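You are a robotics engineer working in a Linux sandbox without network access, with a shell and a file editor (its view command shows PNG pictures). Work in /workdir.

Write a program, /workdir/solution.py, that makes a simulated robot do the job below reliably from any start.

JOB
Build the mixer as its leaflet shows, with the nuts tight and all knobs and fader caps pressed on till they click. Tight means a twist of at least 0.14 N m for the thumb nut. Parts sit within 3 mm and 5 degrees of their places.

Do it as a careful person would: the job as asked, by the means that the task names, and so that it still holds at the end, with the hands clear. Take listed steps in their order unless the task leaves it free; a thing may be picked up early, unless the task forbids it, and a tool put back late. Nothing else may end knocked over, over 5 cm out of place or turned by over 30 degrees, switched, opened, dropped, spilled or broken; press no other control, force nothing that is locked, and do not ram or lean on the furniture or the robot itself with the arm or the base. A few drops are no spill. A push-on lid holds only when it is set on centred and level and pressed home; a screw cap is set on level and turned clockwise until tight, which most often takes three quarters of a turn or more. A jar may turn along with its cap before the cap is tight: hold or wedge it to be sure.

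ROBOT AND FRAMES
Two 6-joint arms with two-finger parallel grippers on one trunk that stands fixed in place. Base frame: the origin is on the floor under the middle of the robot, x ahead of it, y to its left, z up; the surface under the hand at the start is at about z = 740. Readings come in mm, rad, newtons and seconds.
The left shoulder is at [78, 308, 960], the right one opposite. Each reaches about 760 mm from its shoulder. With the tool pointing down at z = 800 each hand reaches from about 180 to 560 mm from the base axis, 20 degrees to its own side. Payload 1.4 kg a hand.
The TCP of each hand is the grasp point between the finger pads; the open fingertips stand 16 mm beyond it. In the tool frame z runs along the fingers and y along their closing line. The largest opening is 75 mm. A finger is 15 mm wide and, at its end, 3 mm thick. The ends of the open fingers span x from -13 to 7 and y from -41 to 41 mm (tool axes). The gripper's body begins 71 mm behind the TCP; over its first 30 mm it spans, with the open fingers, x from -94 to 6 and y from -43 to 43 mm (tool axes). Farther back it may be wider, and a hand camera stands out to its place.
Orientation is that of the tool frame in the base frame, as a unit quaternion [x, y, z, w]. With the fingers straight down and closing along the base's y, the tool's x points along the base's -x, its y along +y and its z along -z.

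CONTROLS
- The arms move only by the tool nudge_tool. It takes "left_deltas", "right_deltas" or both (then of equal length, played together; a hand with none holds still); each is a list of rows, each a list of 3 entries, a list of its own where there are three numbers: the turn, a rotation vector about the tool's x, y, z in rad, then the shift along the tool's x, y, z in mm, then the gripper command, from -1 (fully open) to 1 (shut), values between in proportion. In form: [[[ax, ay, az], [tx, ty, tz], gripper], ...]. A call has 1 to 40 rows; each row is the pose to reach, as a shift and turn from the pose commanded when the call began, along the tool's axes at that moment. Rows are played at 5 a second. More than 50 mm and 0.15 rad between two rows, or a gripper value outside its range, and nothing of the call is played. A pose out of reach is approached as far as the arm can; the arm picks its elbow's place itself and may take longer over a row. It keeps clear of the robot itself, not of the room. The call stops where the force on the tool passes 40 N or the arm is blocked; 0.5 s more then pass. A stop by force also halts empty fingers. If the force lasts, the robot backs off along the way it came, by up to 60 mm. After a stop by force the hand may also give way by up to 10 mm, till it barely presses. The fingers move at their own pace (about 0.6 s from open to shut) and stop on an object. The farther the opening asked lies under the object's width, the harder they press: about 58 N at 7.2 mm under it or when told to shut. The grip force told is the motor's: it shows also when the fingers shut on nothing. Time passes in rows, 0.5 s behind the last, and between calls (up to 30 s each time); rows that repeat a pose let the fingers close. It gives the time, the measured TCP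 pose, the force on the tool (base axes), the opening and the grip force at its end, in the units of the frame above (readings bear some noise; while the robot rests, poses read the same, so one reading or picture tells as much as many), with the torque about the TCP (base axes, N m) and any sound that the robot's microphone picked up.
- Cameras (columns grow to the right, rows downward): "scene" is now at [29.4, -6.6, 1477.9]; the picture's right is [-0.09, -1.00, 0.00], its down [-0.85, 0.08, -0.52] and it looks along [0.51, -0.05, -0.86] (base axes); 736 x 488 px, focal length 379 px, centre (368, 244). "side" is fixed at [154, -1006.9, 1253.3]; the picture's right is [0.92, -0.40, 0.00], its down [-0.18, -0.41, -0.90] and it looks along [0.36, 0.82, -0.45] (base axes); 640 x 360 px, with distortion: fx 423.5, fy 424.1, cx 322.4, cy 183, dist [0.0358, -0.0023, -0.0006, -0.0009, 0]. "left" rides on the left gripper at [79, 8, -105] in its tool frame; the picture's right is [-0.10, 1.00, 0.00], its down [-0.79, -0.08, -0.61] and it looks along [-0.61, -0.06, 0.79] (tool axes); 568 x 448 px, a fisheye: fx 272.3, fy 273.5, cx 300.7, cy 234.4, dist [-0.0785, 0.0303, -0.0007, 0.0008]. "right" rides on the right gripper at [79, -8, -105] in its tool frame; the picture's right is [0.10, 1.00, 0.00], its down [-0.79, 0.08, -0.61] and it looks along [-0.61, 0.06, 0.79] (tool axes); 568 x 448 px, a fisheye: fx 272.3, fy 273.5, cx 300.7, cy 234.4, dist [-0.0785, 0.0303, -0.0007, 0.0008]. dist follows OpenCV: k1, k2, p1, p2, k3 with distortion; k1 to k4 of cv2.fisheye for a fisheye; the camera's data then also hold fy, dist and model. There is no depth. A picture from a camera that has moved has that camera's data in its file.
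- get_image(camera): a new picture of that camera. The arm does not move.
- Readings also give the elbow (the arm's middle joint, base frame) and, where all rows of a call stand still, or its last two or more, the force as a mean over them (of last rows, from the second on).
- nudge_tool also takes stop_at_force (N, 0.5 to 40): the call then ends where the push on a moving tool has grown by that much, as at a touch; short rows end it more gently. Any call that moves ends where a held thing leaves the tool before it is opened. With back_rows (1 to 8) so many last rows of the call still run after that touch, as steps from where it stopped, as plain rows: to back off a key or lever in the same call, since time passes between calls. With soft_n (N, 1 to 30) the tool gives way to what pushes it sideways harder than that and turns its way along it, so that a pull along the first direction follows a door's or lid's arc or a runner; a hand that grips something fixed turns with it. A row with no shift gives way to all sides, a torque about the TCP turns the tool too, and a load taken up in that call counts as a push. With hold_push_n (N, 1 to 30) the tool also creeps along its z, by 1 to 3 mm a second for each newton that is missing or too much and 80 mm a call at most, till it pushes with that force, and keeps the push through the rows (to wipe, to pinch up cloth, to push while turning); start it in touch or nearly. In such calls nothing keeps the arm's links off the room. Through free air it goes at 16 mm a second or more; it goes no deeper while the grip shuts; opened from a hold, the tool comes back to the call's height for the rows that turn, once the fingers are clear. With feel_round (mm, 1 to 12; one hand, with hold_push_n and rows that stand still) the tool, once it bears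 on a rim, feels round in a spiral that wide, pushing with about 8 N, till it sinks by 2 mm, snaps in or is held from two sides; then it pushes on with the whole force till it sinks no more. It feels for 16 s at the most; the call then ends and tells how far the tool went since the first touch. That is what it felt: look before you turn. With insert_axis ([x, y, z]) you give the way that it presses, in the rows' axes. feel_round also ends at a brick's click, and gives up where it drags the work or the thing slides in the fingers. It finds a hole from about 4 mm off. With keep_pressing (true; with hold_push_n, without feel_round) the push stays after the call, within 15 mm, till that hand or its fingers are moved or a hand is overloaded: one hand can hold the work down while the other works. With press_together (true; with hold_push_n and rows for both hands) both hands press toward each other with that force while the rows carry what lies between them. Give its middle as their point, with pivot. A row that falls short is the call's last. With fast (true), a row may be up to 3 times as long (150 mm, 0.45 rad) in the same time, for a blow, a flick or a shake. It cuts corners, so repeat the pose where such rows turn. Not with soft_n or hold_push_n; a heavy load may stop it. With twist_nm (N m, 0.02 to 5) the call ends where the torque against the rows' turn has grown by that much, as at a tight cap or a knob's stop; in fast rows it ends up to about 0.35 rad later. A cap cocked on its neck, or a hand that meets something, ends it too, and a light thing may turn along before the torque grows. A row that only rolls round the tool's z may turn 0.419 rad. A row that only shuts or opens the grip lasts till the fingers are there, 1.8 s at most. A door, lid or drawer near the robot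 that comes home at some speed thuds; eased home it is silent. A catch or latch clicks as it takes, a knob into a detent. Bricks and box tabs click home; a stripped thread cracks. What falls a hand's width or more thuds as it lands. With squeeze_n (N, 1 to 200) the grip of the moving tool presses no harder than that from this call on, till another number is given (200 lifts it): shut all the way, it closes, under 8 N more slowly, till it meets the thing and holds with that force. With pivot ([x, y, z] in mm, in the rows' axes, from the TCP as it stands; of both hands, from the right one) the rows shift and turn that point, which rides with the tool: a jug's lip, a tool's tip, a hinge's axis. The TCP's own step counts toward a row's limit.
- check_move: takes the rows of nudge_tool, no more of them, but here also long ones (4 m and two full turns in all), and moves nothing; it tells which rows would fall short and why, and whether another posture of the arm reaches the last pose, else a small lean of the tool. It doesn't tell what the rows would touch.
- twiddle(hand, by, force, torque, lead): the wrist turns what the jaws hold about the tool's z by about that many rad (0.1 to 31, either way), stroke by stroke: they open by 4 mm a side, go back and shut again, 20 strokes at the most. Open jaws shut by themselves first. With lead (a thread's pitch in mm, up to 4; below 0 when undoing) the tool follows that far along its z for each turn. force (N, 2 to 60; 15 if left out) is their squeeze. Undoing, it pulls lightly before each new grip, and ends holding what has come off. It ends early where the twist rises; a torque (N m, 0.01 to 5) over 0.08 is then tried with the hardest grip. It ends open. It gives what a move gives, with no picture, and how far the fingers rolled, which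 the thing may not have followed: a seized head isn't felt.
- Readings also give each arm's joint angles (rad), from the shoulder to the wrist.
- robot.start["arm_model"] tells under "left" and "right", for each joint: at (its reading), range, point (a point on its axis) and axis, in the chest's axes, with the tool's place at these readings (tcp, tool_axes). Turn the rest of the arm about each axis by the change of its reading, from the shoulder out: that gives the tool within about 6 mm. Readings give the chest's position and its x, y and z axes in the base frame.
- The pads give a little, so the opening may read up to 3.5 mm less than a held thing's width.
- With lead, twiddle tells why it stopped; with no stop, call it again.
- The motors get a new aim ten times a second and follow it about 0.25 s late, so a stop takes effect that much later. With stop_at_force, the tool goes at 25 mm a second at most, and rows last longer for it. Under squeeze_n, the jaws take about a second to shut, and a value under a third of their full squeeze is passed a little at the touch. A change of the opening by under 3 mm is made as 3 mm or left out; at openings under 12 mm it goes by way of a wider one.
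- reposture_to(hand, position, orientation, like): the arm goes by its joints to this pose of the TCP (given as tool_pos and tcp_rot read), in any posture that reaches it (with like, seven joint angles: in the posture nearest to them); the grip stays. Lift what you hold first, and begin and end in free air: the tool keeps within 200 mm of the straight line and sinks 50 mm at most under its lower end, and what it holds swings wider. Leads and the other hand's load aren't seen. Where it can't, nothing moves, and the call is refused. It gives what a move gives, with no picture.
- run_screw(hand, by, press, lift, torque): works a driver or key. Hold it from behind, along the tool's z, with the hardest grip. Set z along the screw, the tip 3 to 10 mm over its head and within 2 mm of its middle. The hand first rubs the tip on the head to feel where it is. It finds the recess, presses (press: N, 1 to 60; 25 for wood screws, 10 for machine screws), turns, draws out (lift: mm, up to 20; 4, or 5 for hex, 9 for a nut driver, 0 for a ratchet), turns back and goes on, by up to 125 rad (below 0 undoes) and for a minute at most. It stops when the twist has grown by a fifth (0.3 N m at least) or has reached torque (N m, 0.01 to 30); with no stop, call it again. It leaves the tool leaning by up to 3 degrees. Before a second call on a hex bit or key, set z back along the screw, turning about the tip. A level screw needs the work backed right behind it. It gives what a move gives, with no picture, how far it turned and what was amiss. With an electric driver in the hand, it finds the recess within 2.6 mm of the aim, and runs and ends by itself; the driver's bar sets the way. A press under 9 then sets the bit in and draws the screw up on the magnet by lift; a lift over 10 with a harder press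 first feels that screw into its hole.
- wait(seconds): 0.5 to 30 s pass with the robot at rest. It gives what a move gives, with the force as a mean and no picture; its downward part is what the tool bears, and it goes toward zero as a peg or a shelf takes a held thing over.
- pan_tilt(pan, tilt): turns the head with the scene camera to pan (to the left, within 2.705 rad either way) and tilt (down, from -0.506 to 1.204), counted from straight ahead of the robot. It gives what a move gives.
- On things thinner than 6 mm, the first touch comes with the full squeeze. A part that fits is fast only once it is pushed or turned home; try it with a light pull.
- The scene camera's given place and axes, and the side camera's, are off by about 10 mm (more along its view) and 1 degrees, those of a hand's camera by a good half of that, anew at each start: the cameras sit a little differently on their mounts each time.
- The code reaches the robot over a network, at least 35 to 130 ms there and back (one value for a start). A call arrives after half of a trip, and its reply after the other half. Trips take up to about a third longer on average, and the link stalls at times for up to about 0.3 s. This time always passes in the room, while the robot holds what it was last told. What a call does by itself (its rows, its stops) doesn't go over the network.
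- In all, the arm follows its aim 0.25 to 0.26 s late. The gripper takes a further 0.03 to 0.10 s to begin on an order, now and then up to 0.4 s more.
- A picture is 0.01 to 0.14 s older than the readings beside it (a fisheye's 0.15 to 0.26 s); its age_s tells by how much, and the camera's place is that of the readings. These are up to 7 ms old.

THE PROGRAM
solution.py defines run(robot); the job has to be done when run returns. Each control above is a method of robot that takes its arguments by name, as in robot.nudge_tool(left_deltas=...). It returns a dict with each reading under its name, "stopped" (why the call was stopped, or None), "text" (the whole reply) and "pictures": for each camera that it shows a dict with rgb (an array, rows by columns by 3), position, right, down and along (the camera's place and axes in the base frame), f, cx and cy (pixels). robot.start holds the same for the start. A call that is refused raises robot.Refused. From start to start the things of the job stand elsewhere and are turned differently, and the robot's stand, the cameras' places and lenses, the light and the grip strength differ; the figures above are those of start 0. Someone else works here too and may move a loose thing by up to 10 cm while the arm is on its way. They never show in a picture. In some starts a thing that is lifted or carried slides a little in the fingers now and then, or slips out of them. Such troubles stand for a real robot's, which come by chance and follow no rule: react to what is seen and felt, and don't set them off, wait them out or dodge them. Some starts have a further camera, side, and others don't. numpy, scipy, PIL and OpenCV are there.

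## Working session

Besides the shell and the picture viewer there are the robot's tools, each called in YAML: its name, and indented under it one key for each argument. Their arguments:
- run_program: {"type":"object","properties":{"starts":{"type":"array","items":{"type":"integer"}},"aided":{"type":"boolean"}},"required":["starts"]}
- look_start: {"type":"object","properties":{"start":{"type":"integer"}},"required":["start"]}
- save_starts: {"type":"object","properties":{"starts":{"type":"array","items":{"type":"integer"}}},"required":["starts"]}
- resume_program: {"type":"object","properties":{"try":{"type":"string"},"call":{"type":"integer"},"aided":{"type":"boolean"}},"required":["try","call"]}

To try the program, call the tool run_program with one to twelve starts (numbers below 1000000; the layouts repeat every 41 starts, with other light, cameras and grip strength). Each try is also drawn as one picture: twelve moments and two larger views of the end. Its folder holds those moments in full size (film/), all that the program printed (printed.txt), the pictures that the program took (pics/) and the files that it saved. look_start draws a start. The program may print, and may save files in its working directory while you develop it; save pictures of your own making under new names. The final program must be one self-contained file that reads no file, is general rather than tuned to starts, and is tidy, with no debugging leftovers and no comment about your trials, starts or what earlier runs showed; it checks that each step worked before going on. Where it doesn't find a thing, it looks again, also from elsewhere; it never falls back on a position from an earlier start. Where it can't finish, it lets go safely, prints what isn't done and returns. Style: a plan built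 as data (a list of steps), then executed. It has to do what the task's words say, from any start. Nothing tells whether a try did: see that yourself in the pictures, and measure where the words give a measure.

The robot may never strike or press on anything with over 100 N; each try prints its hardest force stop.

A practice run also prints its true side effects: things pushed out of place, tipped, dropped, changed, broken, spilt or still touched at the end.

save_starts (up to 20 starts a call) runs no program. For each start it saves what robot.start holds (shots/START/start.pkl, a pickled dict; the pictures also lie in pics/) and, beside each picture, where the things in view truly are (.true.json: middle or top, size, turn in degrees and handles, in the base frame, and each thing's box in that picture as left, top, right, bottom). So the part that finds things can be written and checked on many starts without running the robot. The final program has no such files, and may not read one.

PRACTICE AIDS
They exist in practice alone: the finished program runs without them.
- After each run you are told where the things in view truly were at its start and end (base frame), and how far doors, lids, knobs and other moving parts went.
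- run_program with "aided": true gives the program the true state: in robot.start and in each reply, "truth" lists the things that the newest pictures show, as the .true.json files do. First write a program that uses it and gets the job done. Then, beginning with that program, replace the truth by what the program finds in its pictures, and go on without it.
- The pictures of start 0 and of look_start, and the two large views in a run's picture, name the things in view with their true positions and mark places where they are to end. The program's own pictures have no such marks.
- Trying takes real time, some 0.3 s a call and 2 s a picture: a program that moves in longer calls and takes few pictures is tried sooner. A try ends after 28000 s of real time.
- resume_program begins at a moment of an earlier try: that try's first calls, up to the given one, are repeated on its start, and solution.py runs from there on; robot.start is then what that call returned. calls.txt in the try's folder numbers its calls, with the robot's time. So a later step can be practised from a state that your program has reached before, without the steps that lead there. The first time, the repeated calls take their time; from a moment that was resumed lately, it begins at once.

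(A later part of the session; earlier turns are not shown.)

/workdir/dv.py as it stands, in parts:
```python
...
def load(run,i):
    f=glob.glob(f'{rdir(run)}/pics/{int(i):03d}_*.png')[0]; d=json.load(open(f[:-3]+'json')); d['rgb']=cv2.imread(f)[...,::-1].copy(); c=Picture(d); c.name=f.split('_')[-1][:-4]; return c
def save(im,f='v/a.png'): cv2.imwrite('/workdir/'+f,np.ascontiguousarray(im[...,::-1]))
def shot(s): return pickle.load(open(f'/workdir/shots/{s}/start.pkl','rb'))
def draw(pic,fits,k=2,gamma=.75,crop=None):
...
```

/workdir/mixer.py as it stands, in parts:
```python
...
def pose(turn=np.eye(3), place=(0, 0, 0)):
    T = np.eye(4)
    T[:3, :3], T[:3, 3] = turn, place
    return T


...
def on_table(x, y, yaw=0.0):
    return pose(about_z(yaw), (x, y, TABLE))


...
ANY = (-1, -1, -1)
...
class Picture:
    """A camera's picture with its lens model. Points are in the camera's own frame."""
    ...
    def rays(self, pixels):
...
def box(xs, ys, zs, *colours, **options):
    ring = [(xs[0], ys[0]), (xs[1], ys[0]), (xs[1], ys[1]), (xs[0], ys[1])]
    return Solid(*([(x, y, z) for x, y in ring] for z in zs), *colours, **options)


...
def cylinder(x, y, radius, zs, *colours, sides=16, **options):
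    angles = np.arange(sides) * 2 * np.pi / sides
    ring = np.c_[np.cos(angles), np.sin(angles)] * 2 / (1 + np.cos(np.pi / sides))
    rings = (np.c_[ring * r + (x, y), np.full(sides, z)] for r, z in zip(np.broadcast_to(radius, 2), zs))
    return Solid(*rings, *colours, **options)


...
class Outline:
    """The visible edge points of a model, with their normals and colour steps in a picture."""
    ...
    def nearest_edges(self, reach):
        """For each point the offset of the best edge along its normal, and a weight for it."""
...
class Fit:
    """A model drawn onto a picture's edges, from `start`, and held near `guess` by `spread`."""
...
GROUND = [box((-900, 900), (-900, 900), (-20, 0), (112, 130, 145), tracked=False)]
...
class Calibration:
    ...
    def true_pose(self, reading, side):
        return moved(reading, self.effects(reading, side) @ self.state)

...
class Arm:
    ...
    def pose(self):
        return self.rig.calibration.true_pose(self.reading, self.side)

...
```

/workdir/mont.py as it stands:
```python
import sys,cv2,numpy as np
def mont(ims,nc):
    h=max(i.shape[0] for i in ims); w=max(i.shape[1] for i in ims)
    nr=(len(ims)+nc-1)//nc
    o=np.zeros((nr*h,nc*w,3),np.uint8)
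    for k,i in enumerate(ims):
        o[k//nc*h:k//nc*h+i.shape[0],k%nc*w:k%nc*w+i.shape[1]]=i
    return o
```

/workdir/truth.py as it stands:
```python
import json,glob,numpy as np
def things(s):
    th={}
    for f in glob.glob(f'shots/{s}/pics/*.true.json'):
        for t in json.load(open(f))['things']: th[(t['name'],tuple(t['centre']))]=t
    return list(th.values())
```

resume_program:
  try: "013_start12"
  call: 247
  aided: true

```text
start 12: the program ran to its end; ended at 350 s after 50 calls; force stops 1, the hardest at 45 N; side effects: none; picture: runs/014_start12/film.png
truly, at the start (base frame, mm): mixer case middle [557.0, -74.0, 770.0], turned -88.0 degrees; channel card middle [522.0, 289.0, 776.0], turned -85.0 degrees; channel card middle [534.0, 157.0, 776.0], turned -85.0 degrees; channel card middle [526.0, 245.0, 776.0], turned -85.0 degrees; main card middle [530.0, 201.0, 776.0], turned -85.0 degrees; faceplate middle [552.0, -402.0, 758.0], turned -111.0 degrees; thumb nut middle [377.0, 110.0, 746.0], turned -3.0 degrees; thumb nut middle [385.0, 226.0, 746.0], turned 6.0 degrees; thumb nut middle [425.0, -152.0, 746.0], turned 141.0 degrees; thumb nut middle [385.0, -428.0, 746.0], turned -53.0 degrees; red knob middle [328.0, -131.0, 749.0], turned -41.0 degrees; red knob middle [335.0, 232.0, 749.0], turned -178.0 degrees; red knob middle [344.0, -357.0, 749.0], turned 55.0 degrees; blue knob middle [379.0, 338.0, 749.0], turned 106.0 degrees; blue knob middle [347.0, 56.0, 749.0], turned 17.0 degrees; blue knob middle [391.0, 38.0, 749.0], turned 29.0 degrees
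truly, at the end (base frame, mm): mixer case middle [493.0, -74.0, 770.0], turned -95.0 degrees; channel card middle [499.0, -5.0, 778.0], turned -95.0 degrees; channel card middle [500.0, 10.0, 776.0], turned -94.0 degrees; channel card middle [525.0, 246.0, 776.0], turned -85.0 degrees; main card middle [487.0, -142.0, 778.0], turned -95.0 degrees; faceplate middle [506.0, -427.0, 758.0], turned -111.0 degrees; thumb nut middle [377.0, 110.0, 746.0], turned -3.0 degrees; thumb nut middle [385.0, 226.0, 746.0], turned 6.0 degrees; thumb nut middle [387.0, -140.0, 746.0], turned 152.0 degrees; thumb nut middle [385.0, -428.0, 746.0], turned -53.0 degrees; red knob middle [328.0, -131.0, 749.0], turned -41.0 degrees; red knob middle [335.0, 232.0, 749.0], turned -178.0 degrees; red knob middle [344.0, -357.0, 749.0], turned 55.0 degrees; blue knob middle [379.0, 338.0, 749.0], turned 106.0 degrees; blue knob middle [347.0, 56.0, 749.0], turned 17.0 degrees; blue knob middle [391.0, 38.0, 749.0], turned 29.0 degrees
 r #257 p [ 416.3 -410.3  786.7] e [ 1.6 -0.4 -0.2] [-0.  -0.1  0.1] F [-1.3  0.9  0.3] T [-0.01  0.   -0.01] op 45.1  taken
 r #261 p [ 368.6 -342.9  786. ] e [-1.2 -0.5  0.2] [ 0.2 -0.3  0.4] F [ 0.4 -0.8  0. ] T [-0.02 -0.01  0.05] op 45.1  taken
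 r #264 p [ 380.7 -265.3  786.1] e [-0.  -0.7  0.2] [ 0.4 -0.4  0.2] F [-0.4  0.3  2.2] T [ 0.01 -0.01  0.01] op 45.1  taken
 r #267 p [ 374.9 -195.5  786.3] e [-1.2 -0.8  0.5] [ 0.2 -0.3  0.3] F [0.2 0.  0.7] T [ 0.    0.01 -0.01] op 45.1  taken
 r #272 p [ 338.3 -118.5  785.3] e [-1.1 -1.1 -0.7] [ 0.1 -0.4  0.4] F [0.4 0.6 0. ] T [ 0.   -0.02  0.01] op 45.1  taken
 l #280 p [371.  154.3 831.8] e [ 4.1 44.7 60. ] [12.5 -3.1  0.8] F [ 0.2 -0.4 -0.6] T [ 0.   -0.01  0.  ] op 45.1  taken
 l #288 p [357.9 378.1 881.5] e [ -0.6  40.2 111.9] [12.7 -2.9  0.5] F [-2.4  0.3  0.9] T [-0.02  0.   -0.02] op 45.1  taken
 l #296 p [371.4 268.3 857.2] e [ 1.8 42.1 86.6] [12.7 -3.2  0.7] F [0.8 0.9 0.1] T [-0.01  0.01  0.  ] op 45.1  taken
{'name': 'thumb nut', 'centre': [377.0, 110.0, 746.0], 'size': [19.0, 19.0, 13.0], 'yaw': -3.0, 'tilt': 0, 'foot_top_z': [740.0, 753.0]}
{'name': 'thumb nut', 'centre': [385.0, 226.0, 746.0], 'size': [19.0, 19.0, 13.0], 'yaw': 6.0, 'tilt': 0, 'foot_top_z': [740.0, 753.0]}
{'name': 'thumb nut', 'centre': [387.0, -140.0, 746.0], 'size': [19.0, 19.0, 13.0], 'yaw': 152.0, 'tilt': 0, 'foot_top_z': [740.0, 753.0]}
{'name': 'thumb nut', 'centre': [385.0, -428.0, 746.0], 'size': [19.0, 19.0, 13.0], 'yaw': -53.0, 'tilt': 0, 'foot_top_z': [740.0, 753.0]}
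{'name': 'red knob', 'centre': [328.0, -131.0, 749.0], 'size': [17.0, 17.0, 18.0], 'yaw': -41.0, 'tilt': 0, 'foot_top_z': [740.0, 758.0]}
{'name': 'red knob', 'centre': [335.0, 232.0, 749.0], 'size': [17.0, 17.0, 18.0], 'yaw': -178.0, 'tilt': 0, 'foot_top_z': [740.0, 758.0]}
{'name': 'red knob', 'centre': [344.0, -357.0, 749.0], 'size': [17.0, 17.0, 18.0], 'yaw': 55.0, 'tilt': 0, 'foot_top_z': [740.0, 758.0]}
{'name': 'blue knob', 'centre': [379.0, 338.0, 749.0], 'size': [17.0, 17.0, 18.0], 'yaw': 106.0, 'tilt': 0, 'foot_top_z': [740.0, 758.0]}
{'name': 'blue knob', 'centre': [347.0, 56.0, 749.0], 'size': [17.0, 17.0, 18.0], 'yaw': 17.0, 'tilt': 0, 'foot_top_z': [740.0, 758.0]}
{'name': 'blue knob', 'centre': [391.0, 38.0, 749.0], 'size': [17.0, 17.0, 18.0], 'yaw': 29.0, 'tilt': 0, 'foot_top_z': [740.0, 758.0]}
```

View /workdir/runs/014_start12/film.png

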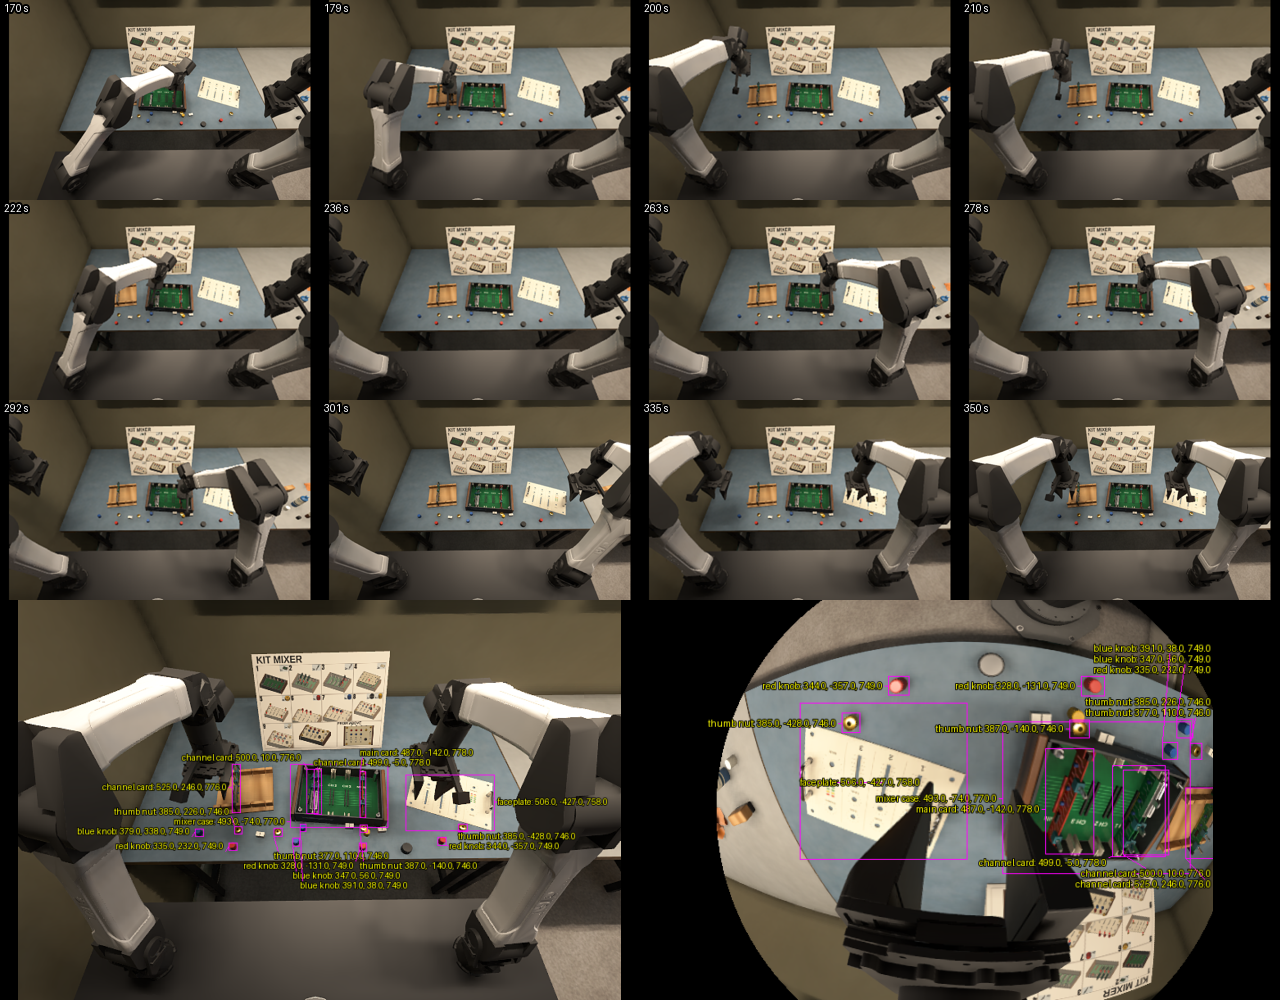

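```bash
cd /workdir; diff <(head -247 runs/014_start12/calls.txt) runs/013_start12/calls.txt | head -30; ls runs/014_start12/pics | head -50; grep -n -i stop runs/01[1234]*/calls.txt | head
```

```text
162,191c162,191
< 162 191.7 s nudge_tool
< 163 193.3 s nudge_tool
< 164 194.7 s nudge_tool
< 165 196.1 s nudge_tool
< 166 197.3 s nudge_tool
< 167 199.7 s nudge_tool
< 168 200.7 s nudge_tool
< 169 201.7 s nudge_tool
< 170 202.7 s nudge_tool
< 171 202.8 s get_image
< 172 204.4 s nudge_tool
< 173 205.4 s nudge_tool
< 174 206.4 s nudge_tool
< 175 207.4 s nudge_tool
< 176 208.8 s nudge_tool
< 177 210.5 s nudge_tool
< 178 211.7 s nudge_tool
< 179 213.9 s nudge_tool
< 180 214.9 s nudge_tool
< 181 215.9 s nudge_tool
< 182 216.9 s nudge_tool
< 183 217.9 s nudge_tool
< 184 219.1 s nudge_tool
< 185 219.2 s get_image
< 186 220.8 s nudge_tool
< 187 221.9 s nudge_tool
< 188 222.9 s nudge_tool
< 189 225.5 s nudge_tool
< 190 227.1 s nudge_tool
286_right.json
286_right.png
289_scene.json
289_scene.png
296_right.json
296_right.png
300_right.json
300_right.png
303_right.json
303_right.png
306_right.json
306_right.png
312_right.json
312_right.png
320_left.json
320_left.png
329_left.json
329_left.png
337_left.json
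337_left.png
```

```bash
cd /workdir; python3 - <<'E'
from dv import *
ims=[]
for i in (296,300,303,306,312,320):
    p=load('014',i); im=cv2.resize(p.rgb[40:330,140:460],None,fx=2,fy=2,interpolation=cv2.INTER_CUBIC)[::-1,::-1]; ims.append(np.ascontiguousarray(im))
save(mont(ims,3))
E
```

```text
(no output)
```

View /workdir/v/a.png

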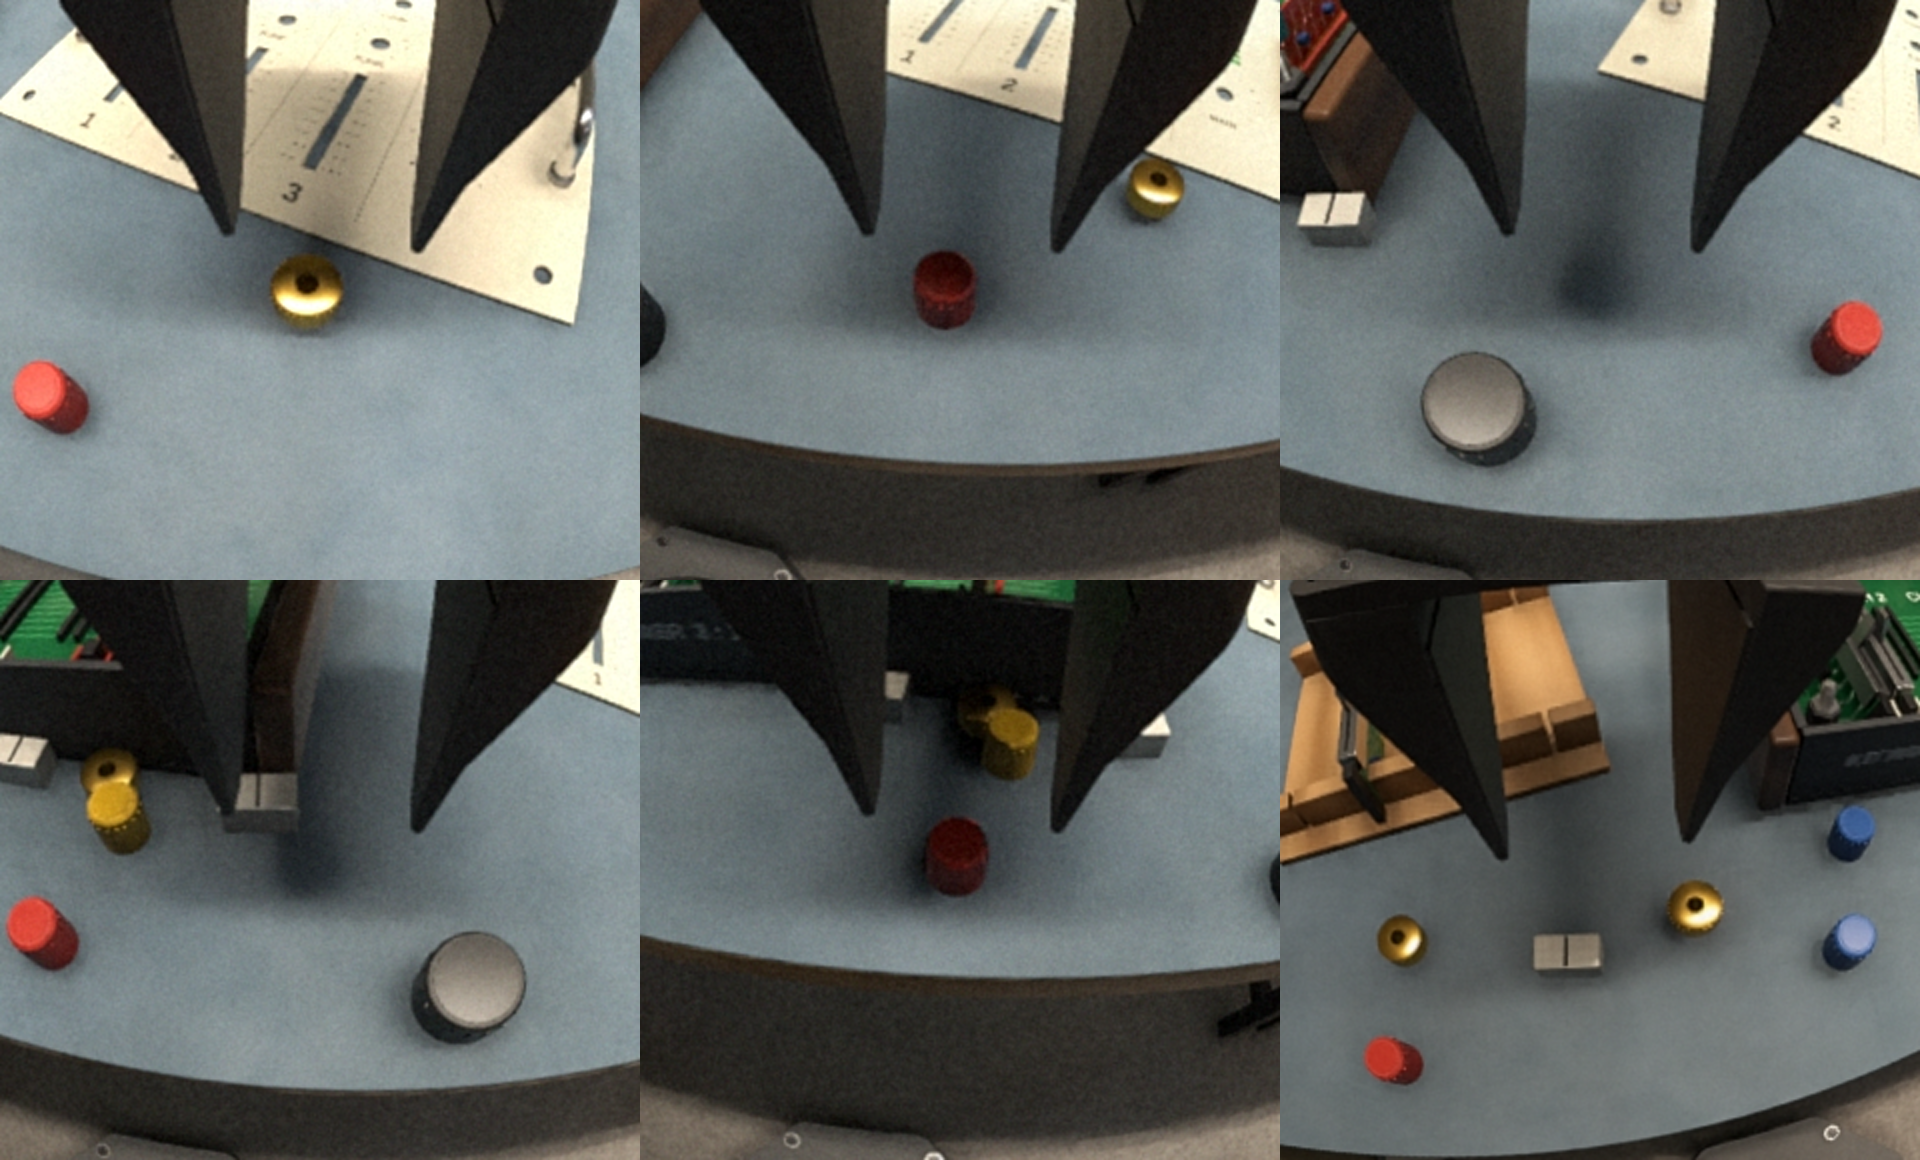

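```bash
cd /workdir; python3 - <<'E'
from dv import *
ims=[]
def z(i,x,y,r=32):
    # x,y in the montage tile (640x580, flipped)
    p=load('014',i); u=140+(640-x)/2; v=40+(580-y)/2
    im=p.rgb[int(v-r):int(v+r),int(u-r):int(u+r)]; im=(255*(im/255.)**.7).astype(np.uint8)
    return np.ascontiguousarray(cv2.resize(im,None,fx=6,fy=6,interpolation=cv2.INTER_CUBIC)[::-1,::-1])
ims=[z(296,307,290),z(300,515,188),z(300,305,288),z(303,565,338),z(303,197,405),z(303,58,215),z(306,113,225),z(306,258,220),z(320,415,328),z(320,286,370),z(320,122,360),z(306,470,405)]
save(mont(ims,4))
E
```

```text
(no output)
```

View /workdir/v/a.png

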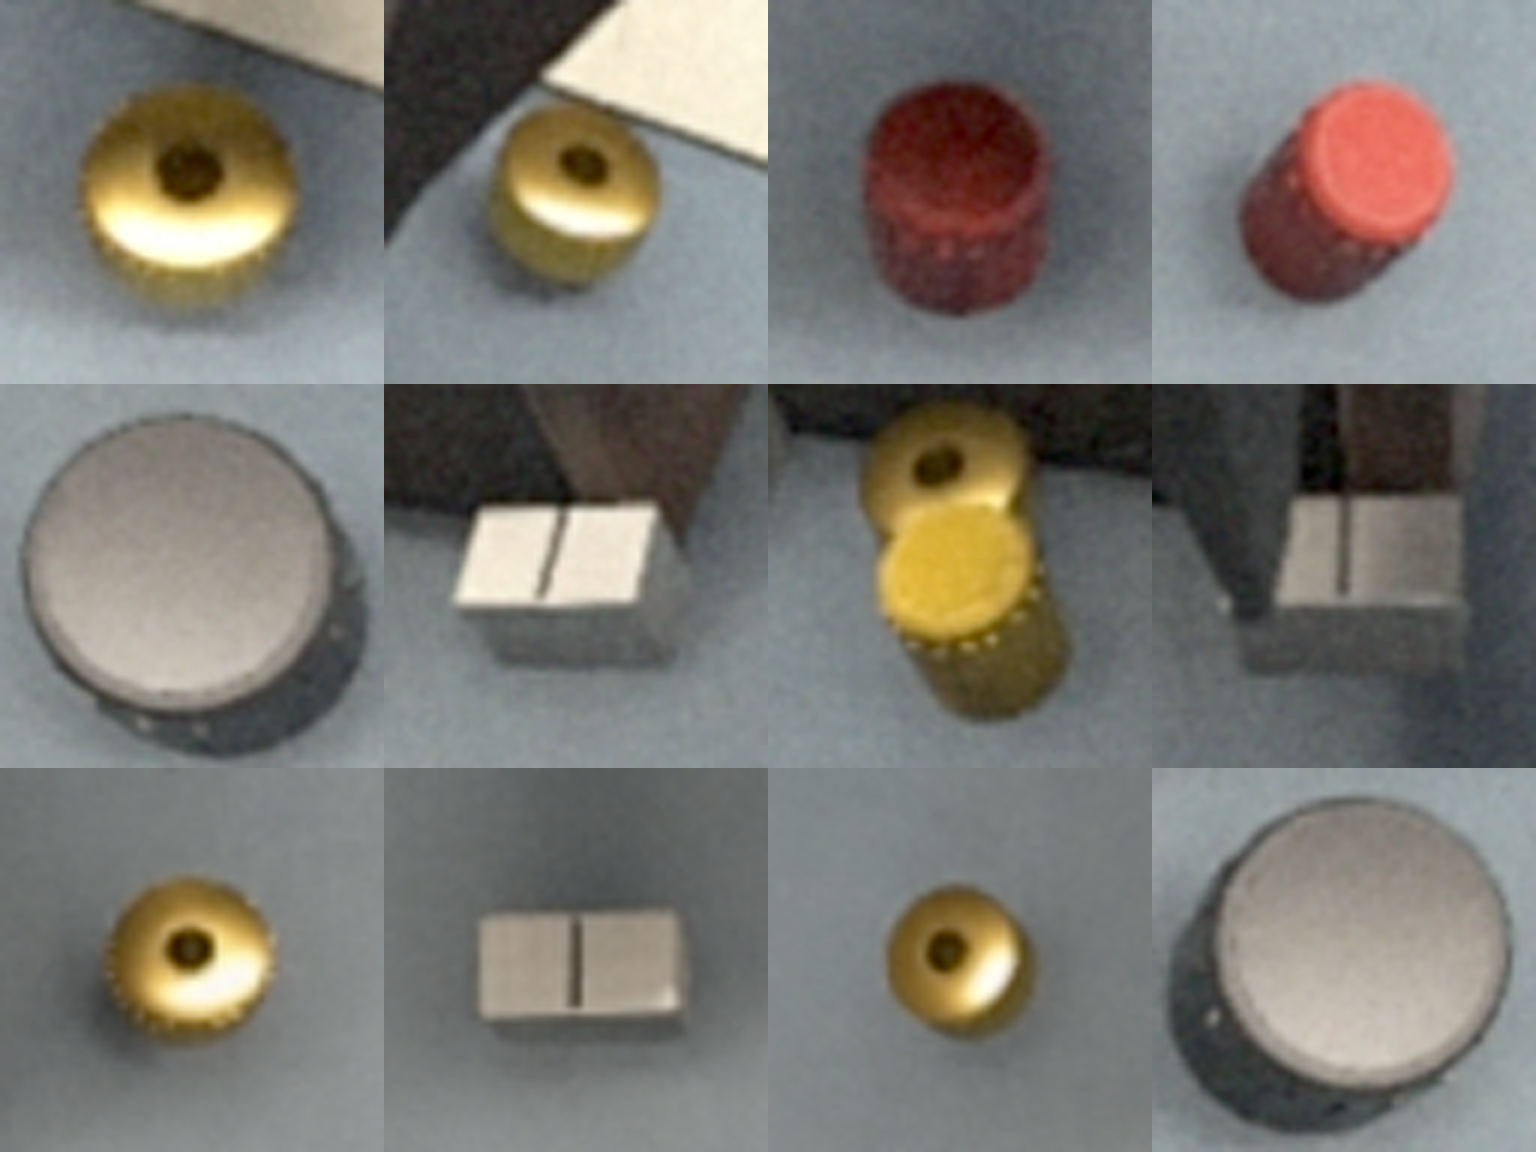

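```bash
cd /workdir; cat > t12.py <<'E'
from dv import *
from hx import *
import scipy.optimize as so
st=pickle.load(open('runs/013_start12/st_plate.pkl','rb')); cal=st['cal']; arms={a['name']:a for a in st['arms']}
sp=shot(12)
def nominal(n):
    return inv(Picture(sp['pictures'][n]).pose)@pose(Rotation.from_quat(sp[n+'_tcp_rot']).as_matrix(),sp[n+'_tool_pos'])
def cam(p):
    a=arms[p.name]; return cal.true_pose(p.pose@nominal(p.name),a['side'])@inv(a['tool_in_camera'])
def spot(i,x,y,h):
    p=load('014',i); C=cam(p); r=C[:3,:3]@p.rays(np.array([140+(640-x)/2,40+(580-y)/2])); w=C[:3,3]+r*(740+h-C[2,3])/r[2]; return p,inv(C),w
def knob(r0,r1,h,c): return [cylinder(0,0,(r0,r1),(0,h-c),ANY,ANY,sides=20),cylinder(0,0,(r1,r1-c),(h-c,h),ANY,ANY,sides=20)]
def knob1(r0,r1,h): return [cylinder(0,0,(r0,r1),(0,h),ANY,ANY,sides=20)]
def nut(r,z0,z1,rf,rh): return [cylinder(0,0,(r,r),(z0,z1),ANY,ANY,sides=20),cylinder(0,0,(rf,r),(0,z0),ANY,ANY,sides=20),cylinder(0,0,(r,3),(z1,13),ANY,ANY,sides=20)]
def cap(a,b,h): return [box((-b,b),(-a,a),(0,h),(220,210,200),(120,120,120))]
def score(model,th,obs,show=False):
    s=0; ims=[]
    for p,Ci,w in obs:
        f=Fit(p,model(*th)+GROUND,Ci@on_table(*w[:2]),(1e-3,1e-3,.3 if model is cap else 1e-3,10,10,.01),spacing=1.5,reaches=(8,4,2.5,2))
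        o=Outline(p,model(*th)+GROUND,f.pose,(),1.5); off,stg=o.nearest_edges(2)
        s+=np.mean(stg*np.exp(-(off/.8)**2))
        if show: ims.append(draw(p,[f],6,crop=8))
    return (s/len(obs),ims) if show else s/len(obs)
sets={'red':(knob1,[8.5,8,18],[spot(300,305,288,9),spot(303,565,338,9),spot(296,50,396,9),spot(306,42,353,9),spot(312,316,275,9)]),
'black':(knob1,[14,13,17],[spot(303,197,405,9),spot(306,470,405,9)]),
'nut':(lambda r,a,b,c:nut(r,a,b,c,0),[9.5,4,11,7],[spot(296,307,290,7),spot(300,515,188,7)]),
'cap':(cap,[11,6,12],[spot(303,58,215,6),spot(306,25,178,6)])}
al=[]
for k,(m,th,obs) in sets.items():
    r=so.minimize(lambda t:-score(m,t,obs),th,method='Nelder-Mead',options=dict(initial_simplex=np.vstack([th,th+np.eye(len(th))*1.]),maxfev=70))
    s,ims=score(m,r.x,obs,True); print(k,r.x,s); al+=ims[:3]
save(mont(al,5))
E
python3 t12.py
```

```text
red [ 8.77  8.51 15.61] 0.5742694808913019
black [14.31 13.95 16.21] 0.5497919401544584
nut [ 9.66  3.76 11.48  7.  ] 0.4887344254588175
cap [12.11  6.74 12.52] 0.49568143449586954
```

View /workdir/v/a.png

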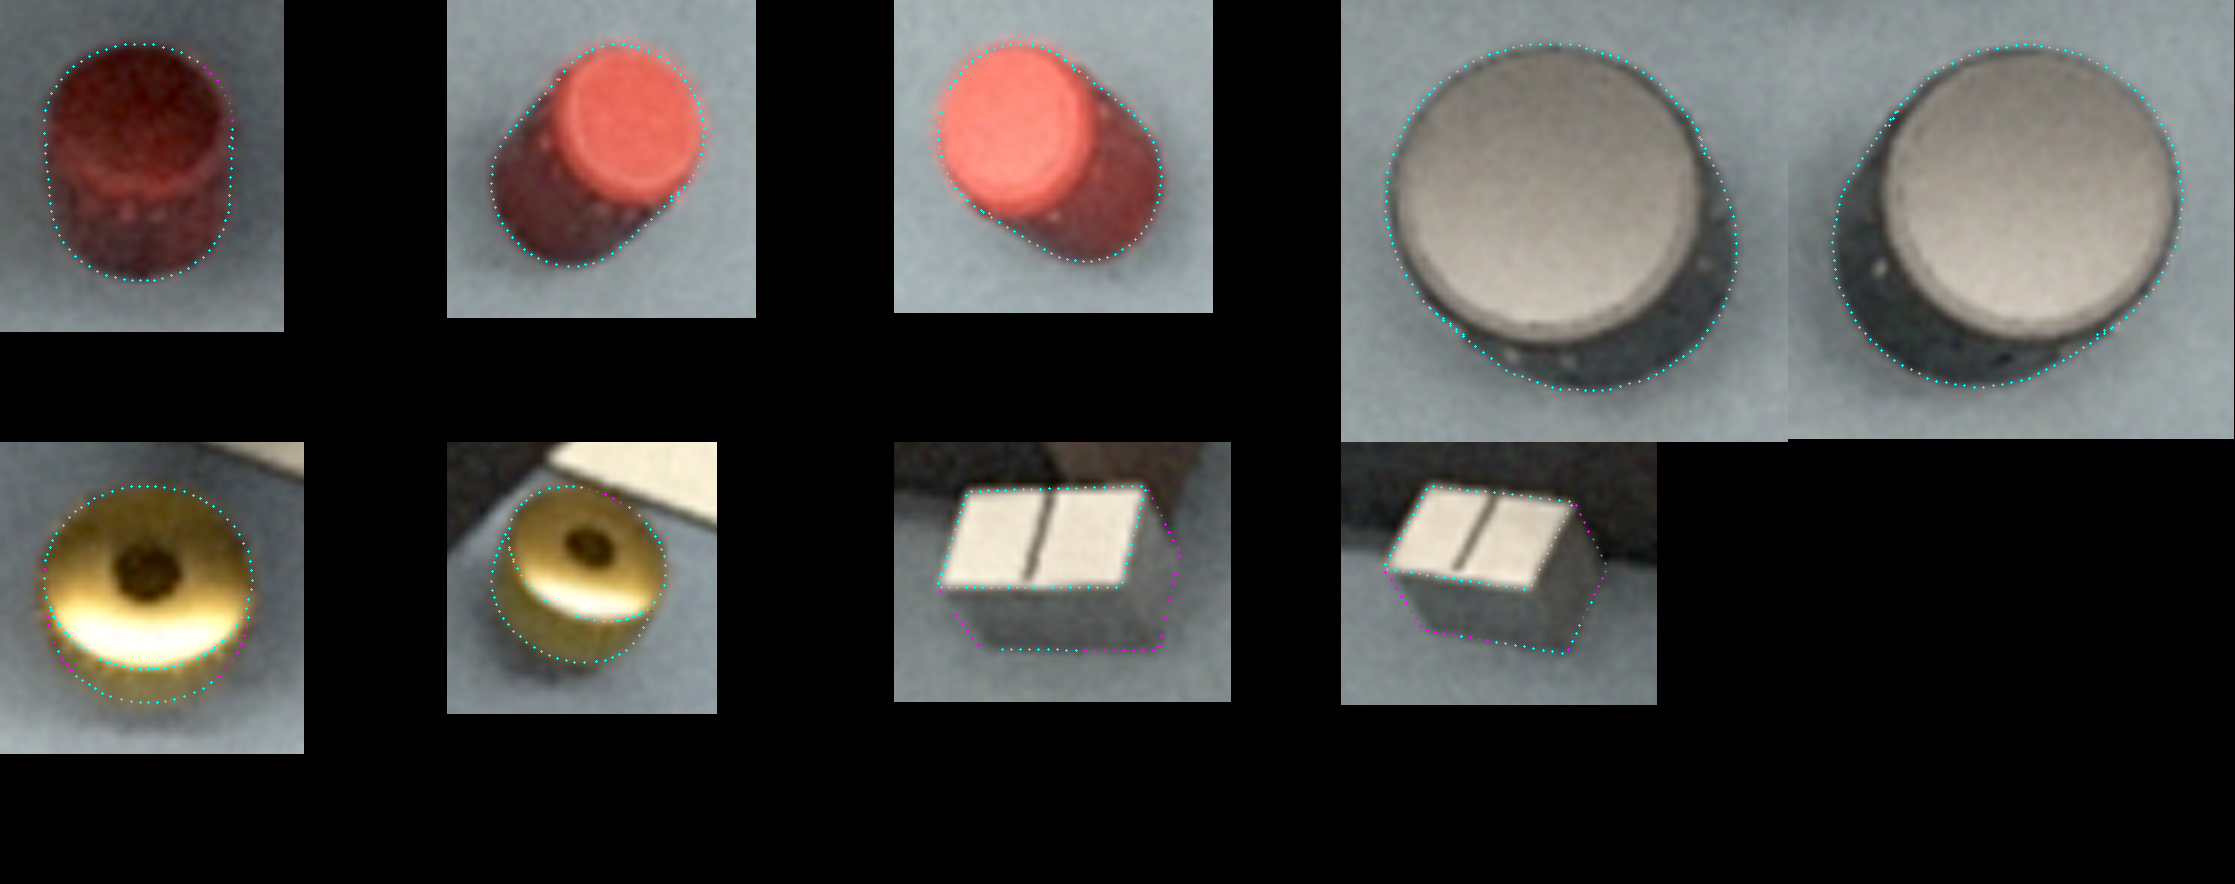

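```bash
cd /workdir; ls runs/014_start12/film runs/013_start12/film; sed -n '136,164p' runs/014_start12/calls.txt | tr '\n' ';'; python3 - <<'E'
import cv2,glob
from mont import mont
fs=sorted(glob.glob('runs/014_start12/film/*'))[:9]; ims=[]
for f in fs:
    im=cv2.imread(f); print(f,im.shape); h,w=im.shape[:2]; ims.append(cv2.resize(im[int(h*.2):int(h*.7),int(w*.25):int(w*.85)],None,fx=1.4,fy=1.4))
cv2.imwrite('v/a.png',mont(ims,3))
E
```

```text
runs/013_start12/film:
00_72s.png
01_83s.png
02_97s.png
03_115s.png
04_130s.png
05_146s.png
06_163s.png
07_182s.png
08_205s.png
09_244s.png
10_272s.png
11_298s.png

runs/014_start12/film:
00_170s.png
01_179s.png
02_200s.png
03_210s.png
04_222s.png
05_236s.png
06_263s.png
07_278s.png
08_292s.png
09_301s.png
10_335s.png
11_350s.png
136 161.0 s nudge_tool;137 162.2 s nudge_tool;138 163.4 s nudge_tool;139 164.6 s nudge_tool;140 164.7 s get_image;141 166.8 s nudge_tool;142 167.0 s get_image;143 169.0 s nudge_tool;144 170.2 s nudge_tool;145 170.3 s get_image;146 172.5 s nudge_tool;147 173.6 s nudge_tool;148 174.6 s nudge_tool;149 174.7 s get_image;150 176.3 s nudge_tool;151 177.3 s nudge_tool;152 178.3 s nudge_tool;153 179.3 s nudge_tool;154 180.7 s nudge_tool;155 182.3 s nudge_tool;156 183.5 s nudge_tool;157 185.6 s nudge_tool;158 186.6 s nudge_tool;159 186.7 s get_image;160 188.2 s nudge_tool;161 189.3 s nudge_tool;162 191.7 s nudge_tool;163 193.3 s nudge_tool;164 194.7 s nudge_tool;runs/014_start12/film/00_170s.png (400, 640, 3)
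runs/014_start12/film/01_179s.png (400, 640, 3)
runs/014_start12/film/02_200s.png (400, 640, 3)
runs/014_start12/film/03_210s.png (400, 640, 3)
runs/014_start12/film/04_222s.png (400, 640, 3)
runs/014_start12/film/05_236s.png (400, 640, 3)
runs/014_start12/film/06_263s.png (400, 640, 3)
runs/014_start12/film/07_278s.png (400, 640, 3)
runs/014_start12/film/08_292s.png (400, 640, 3)
```

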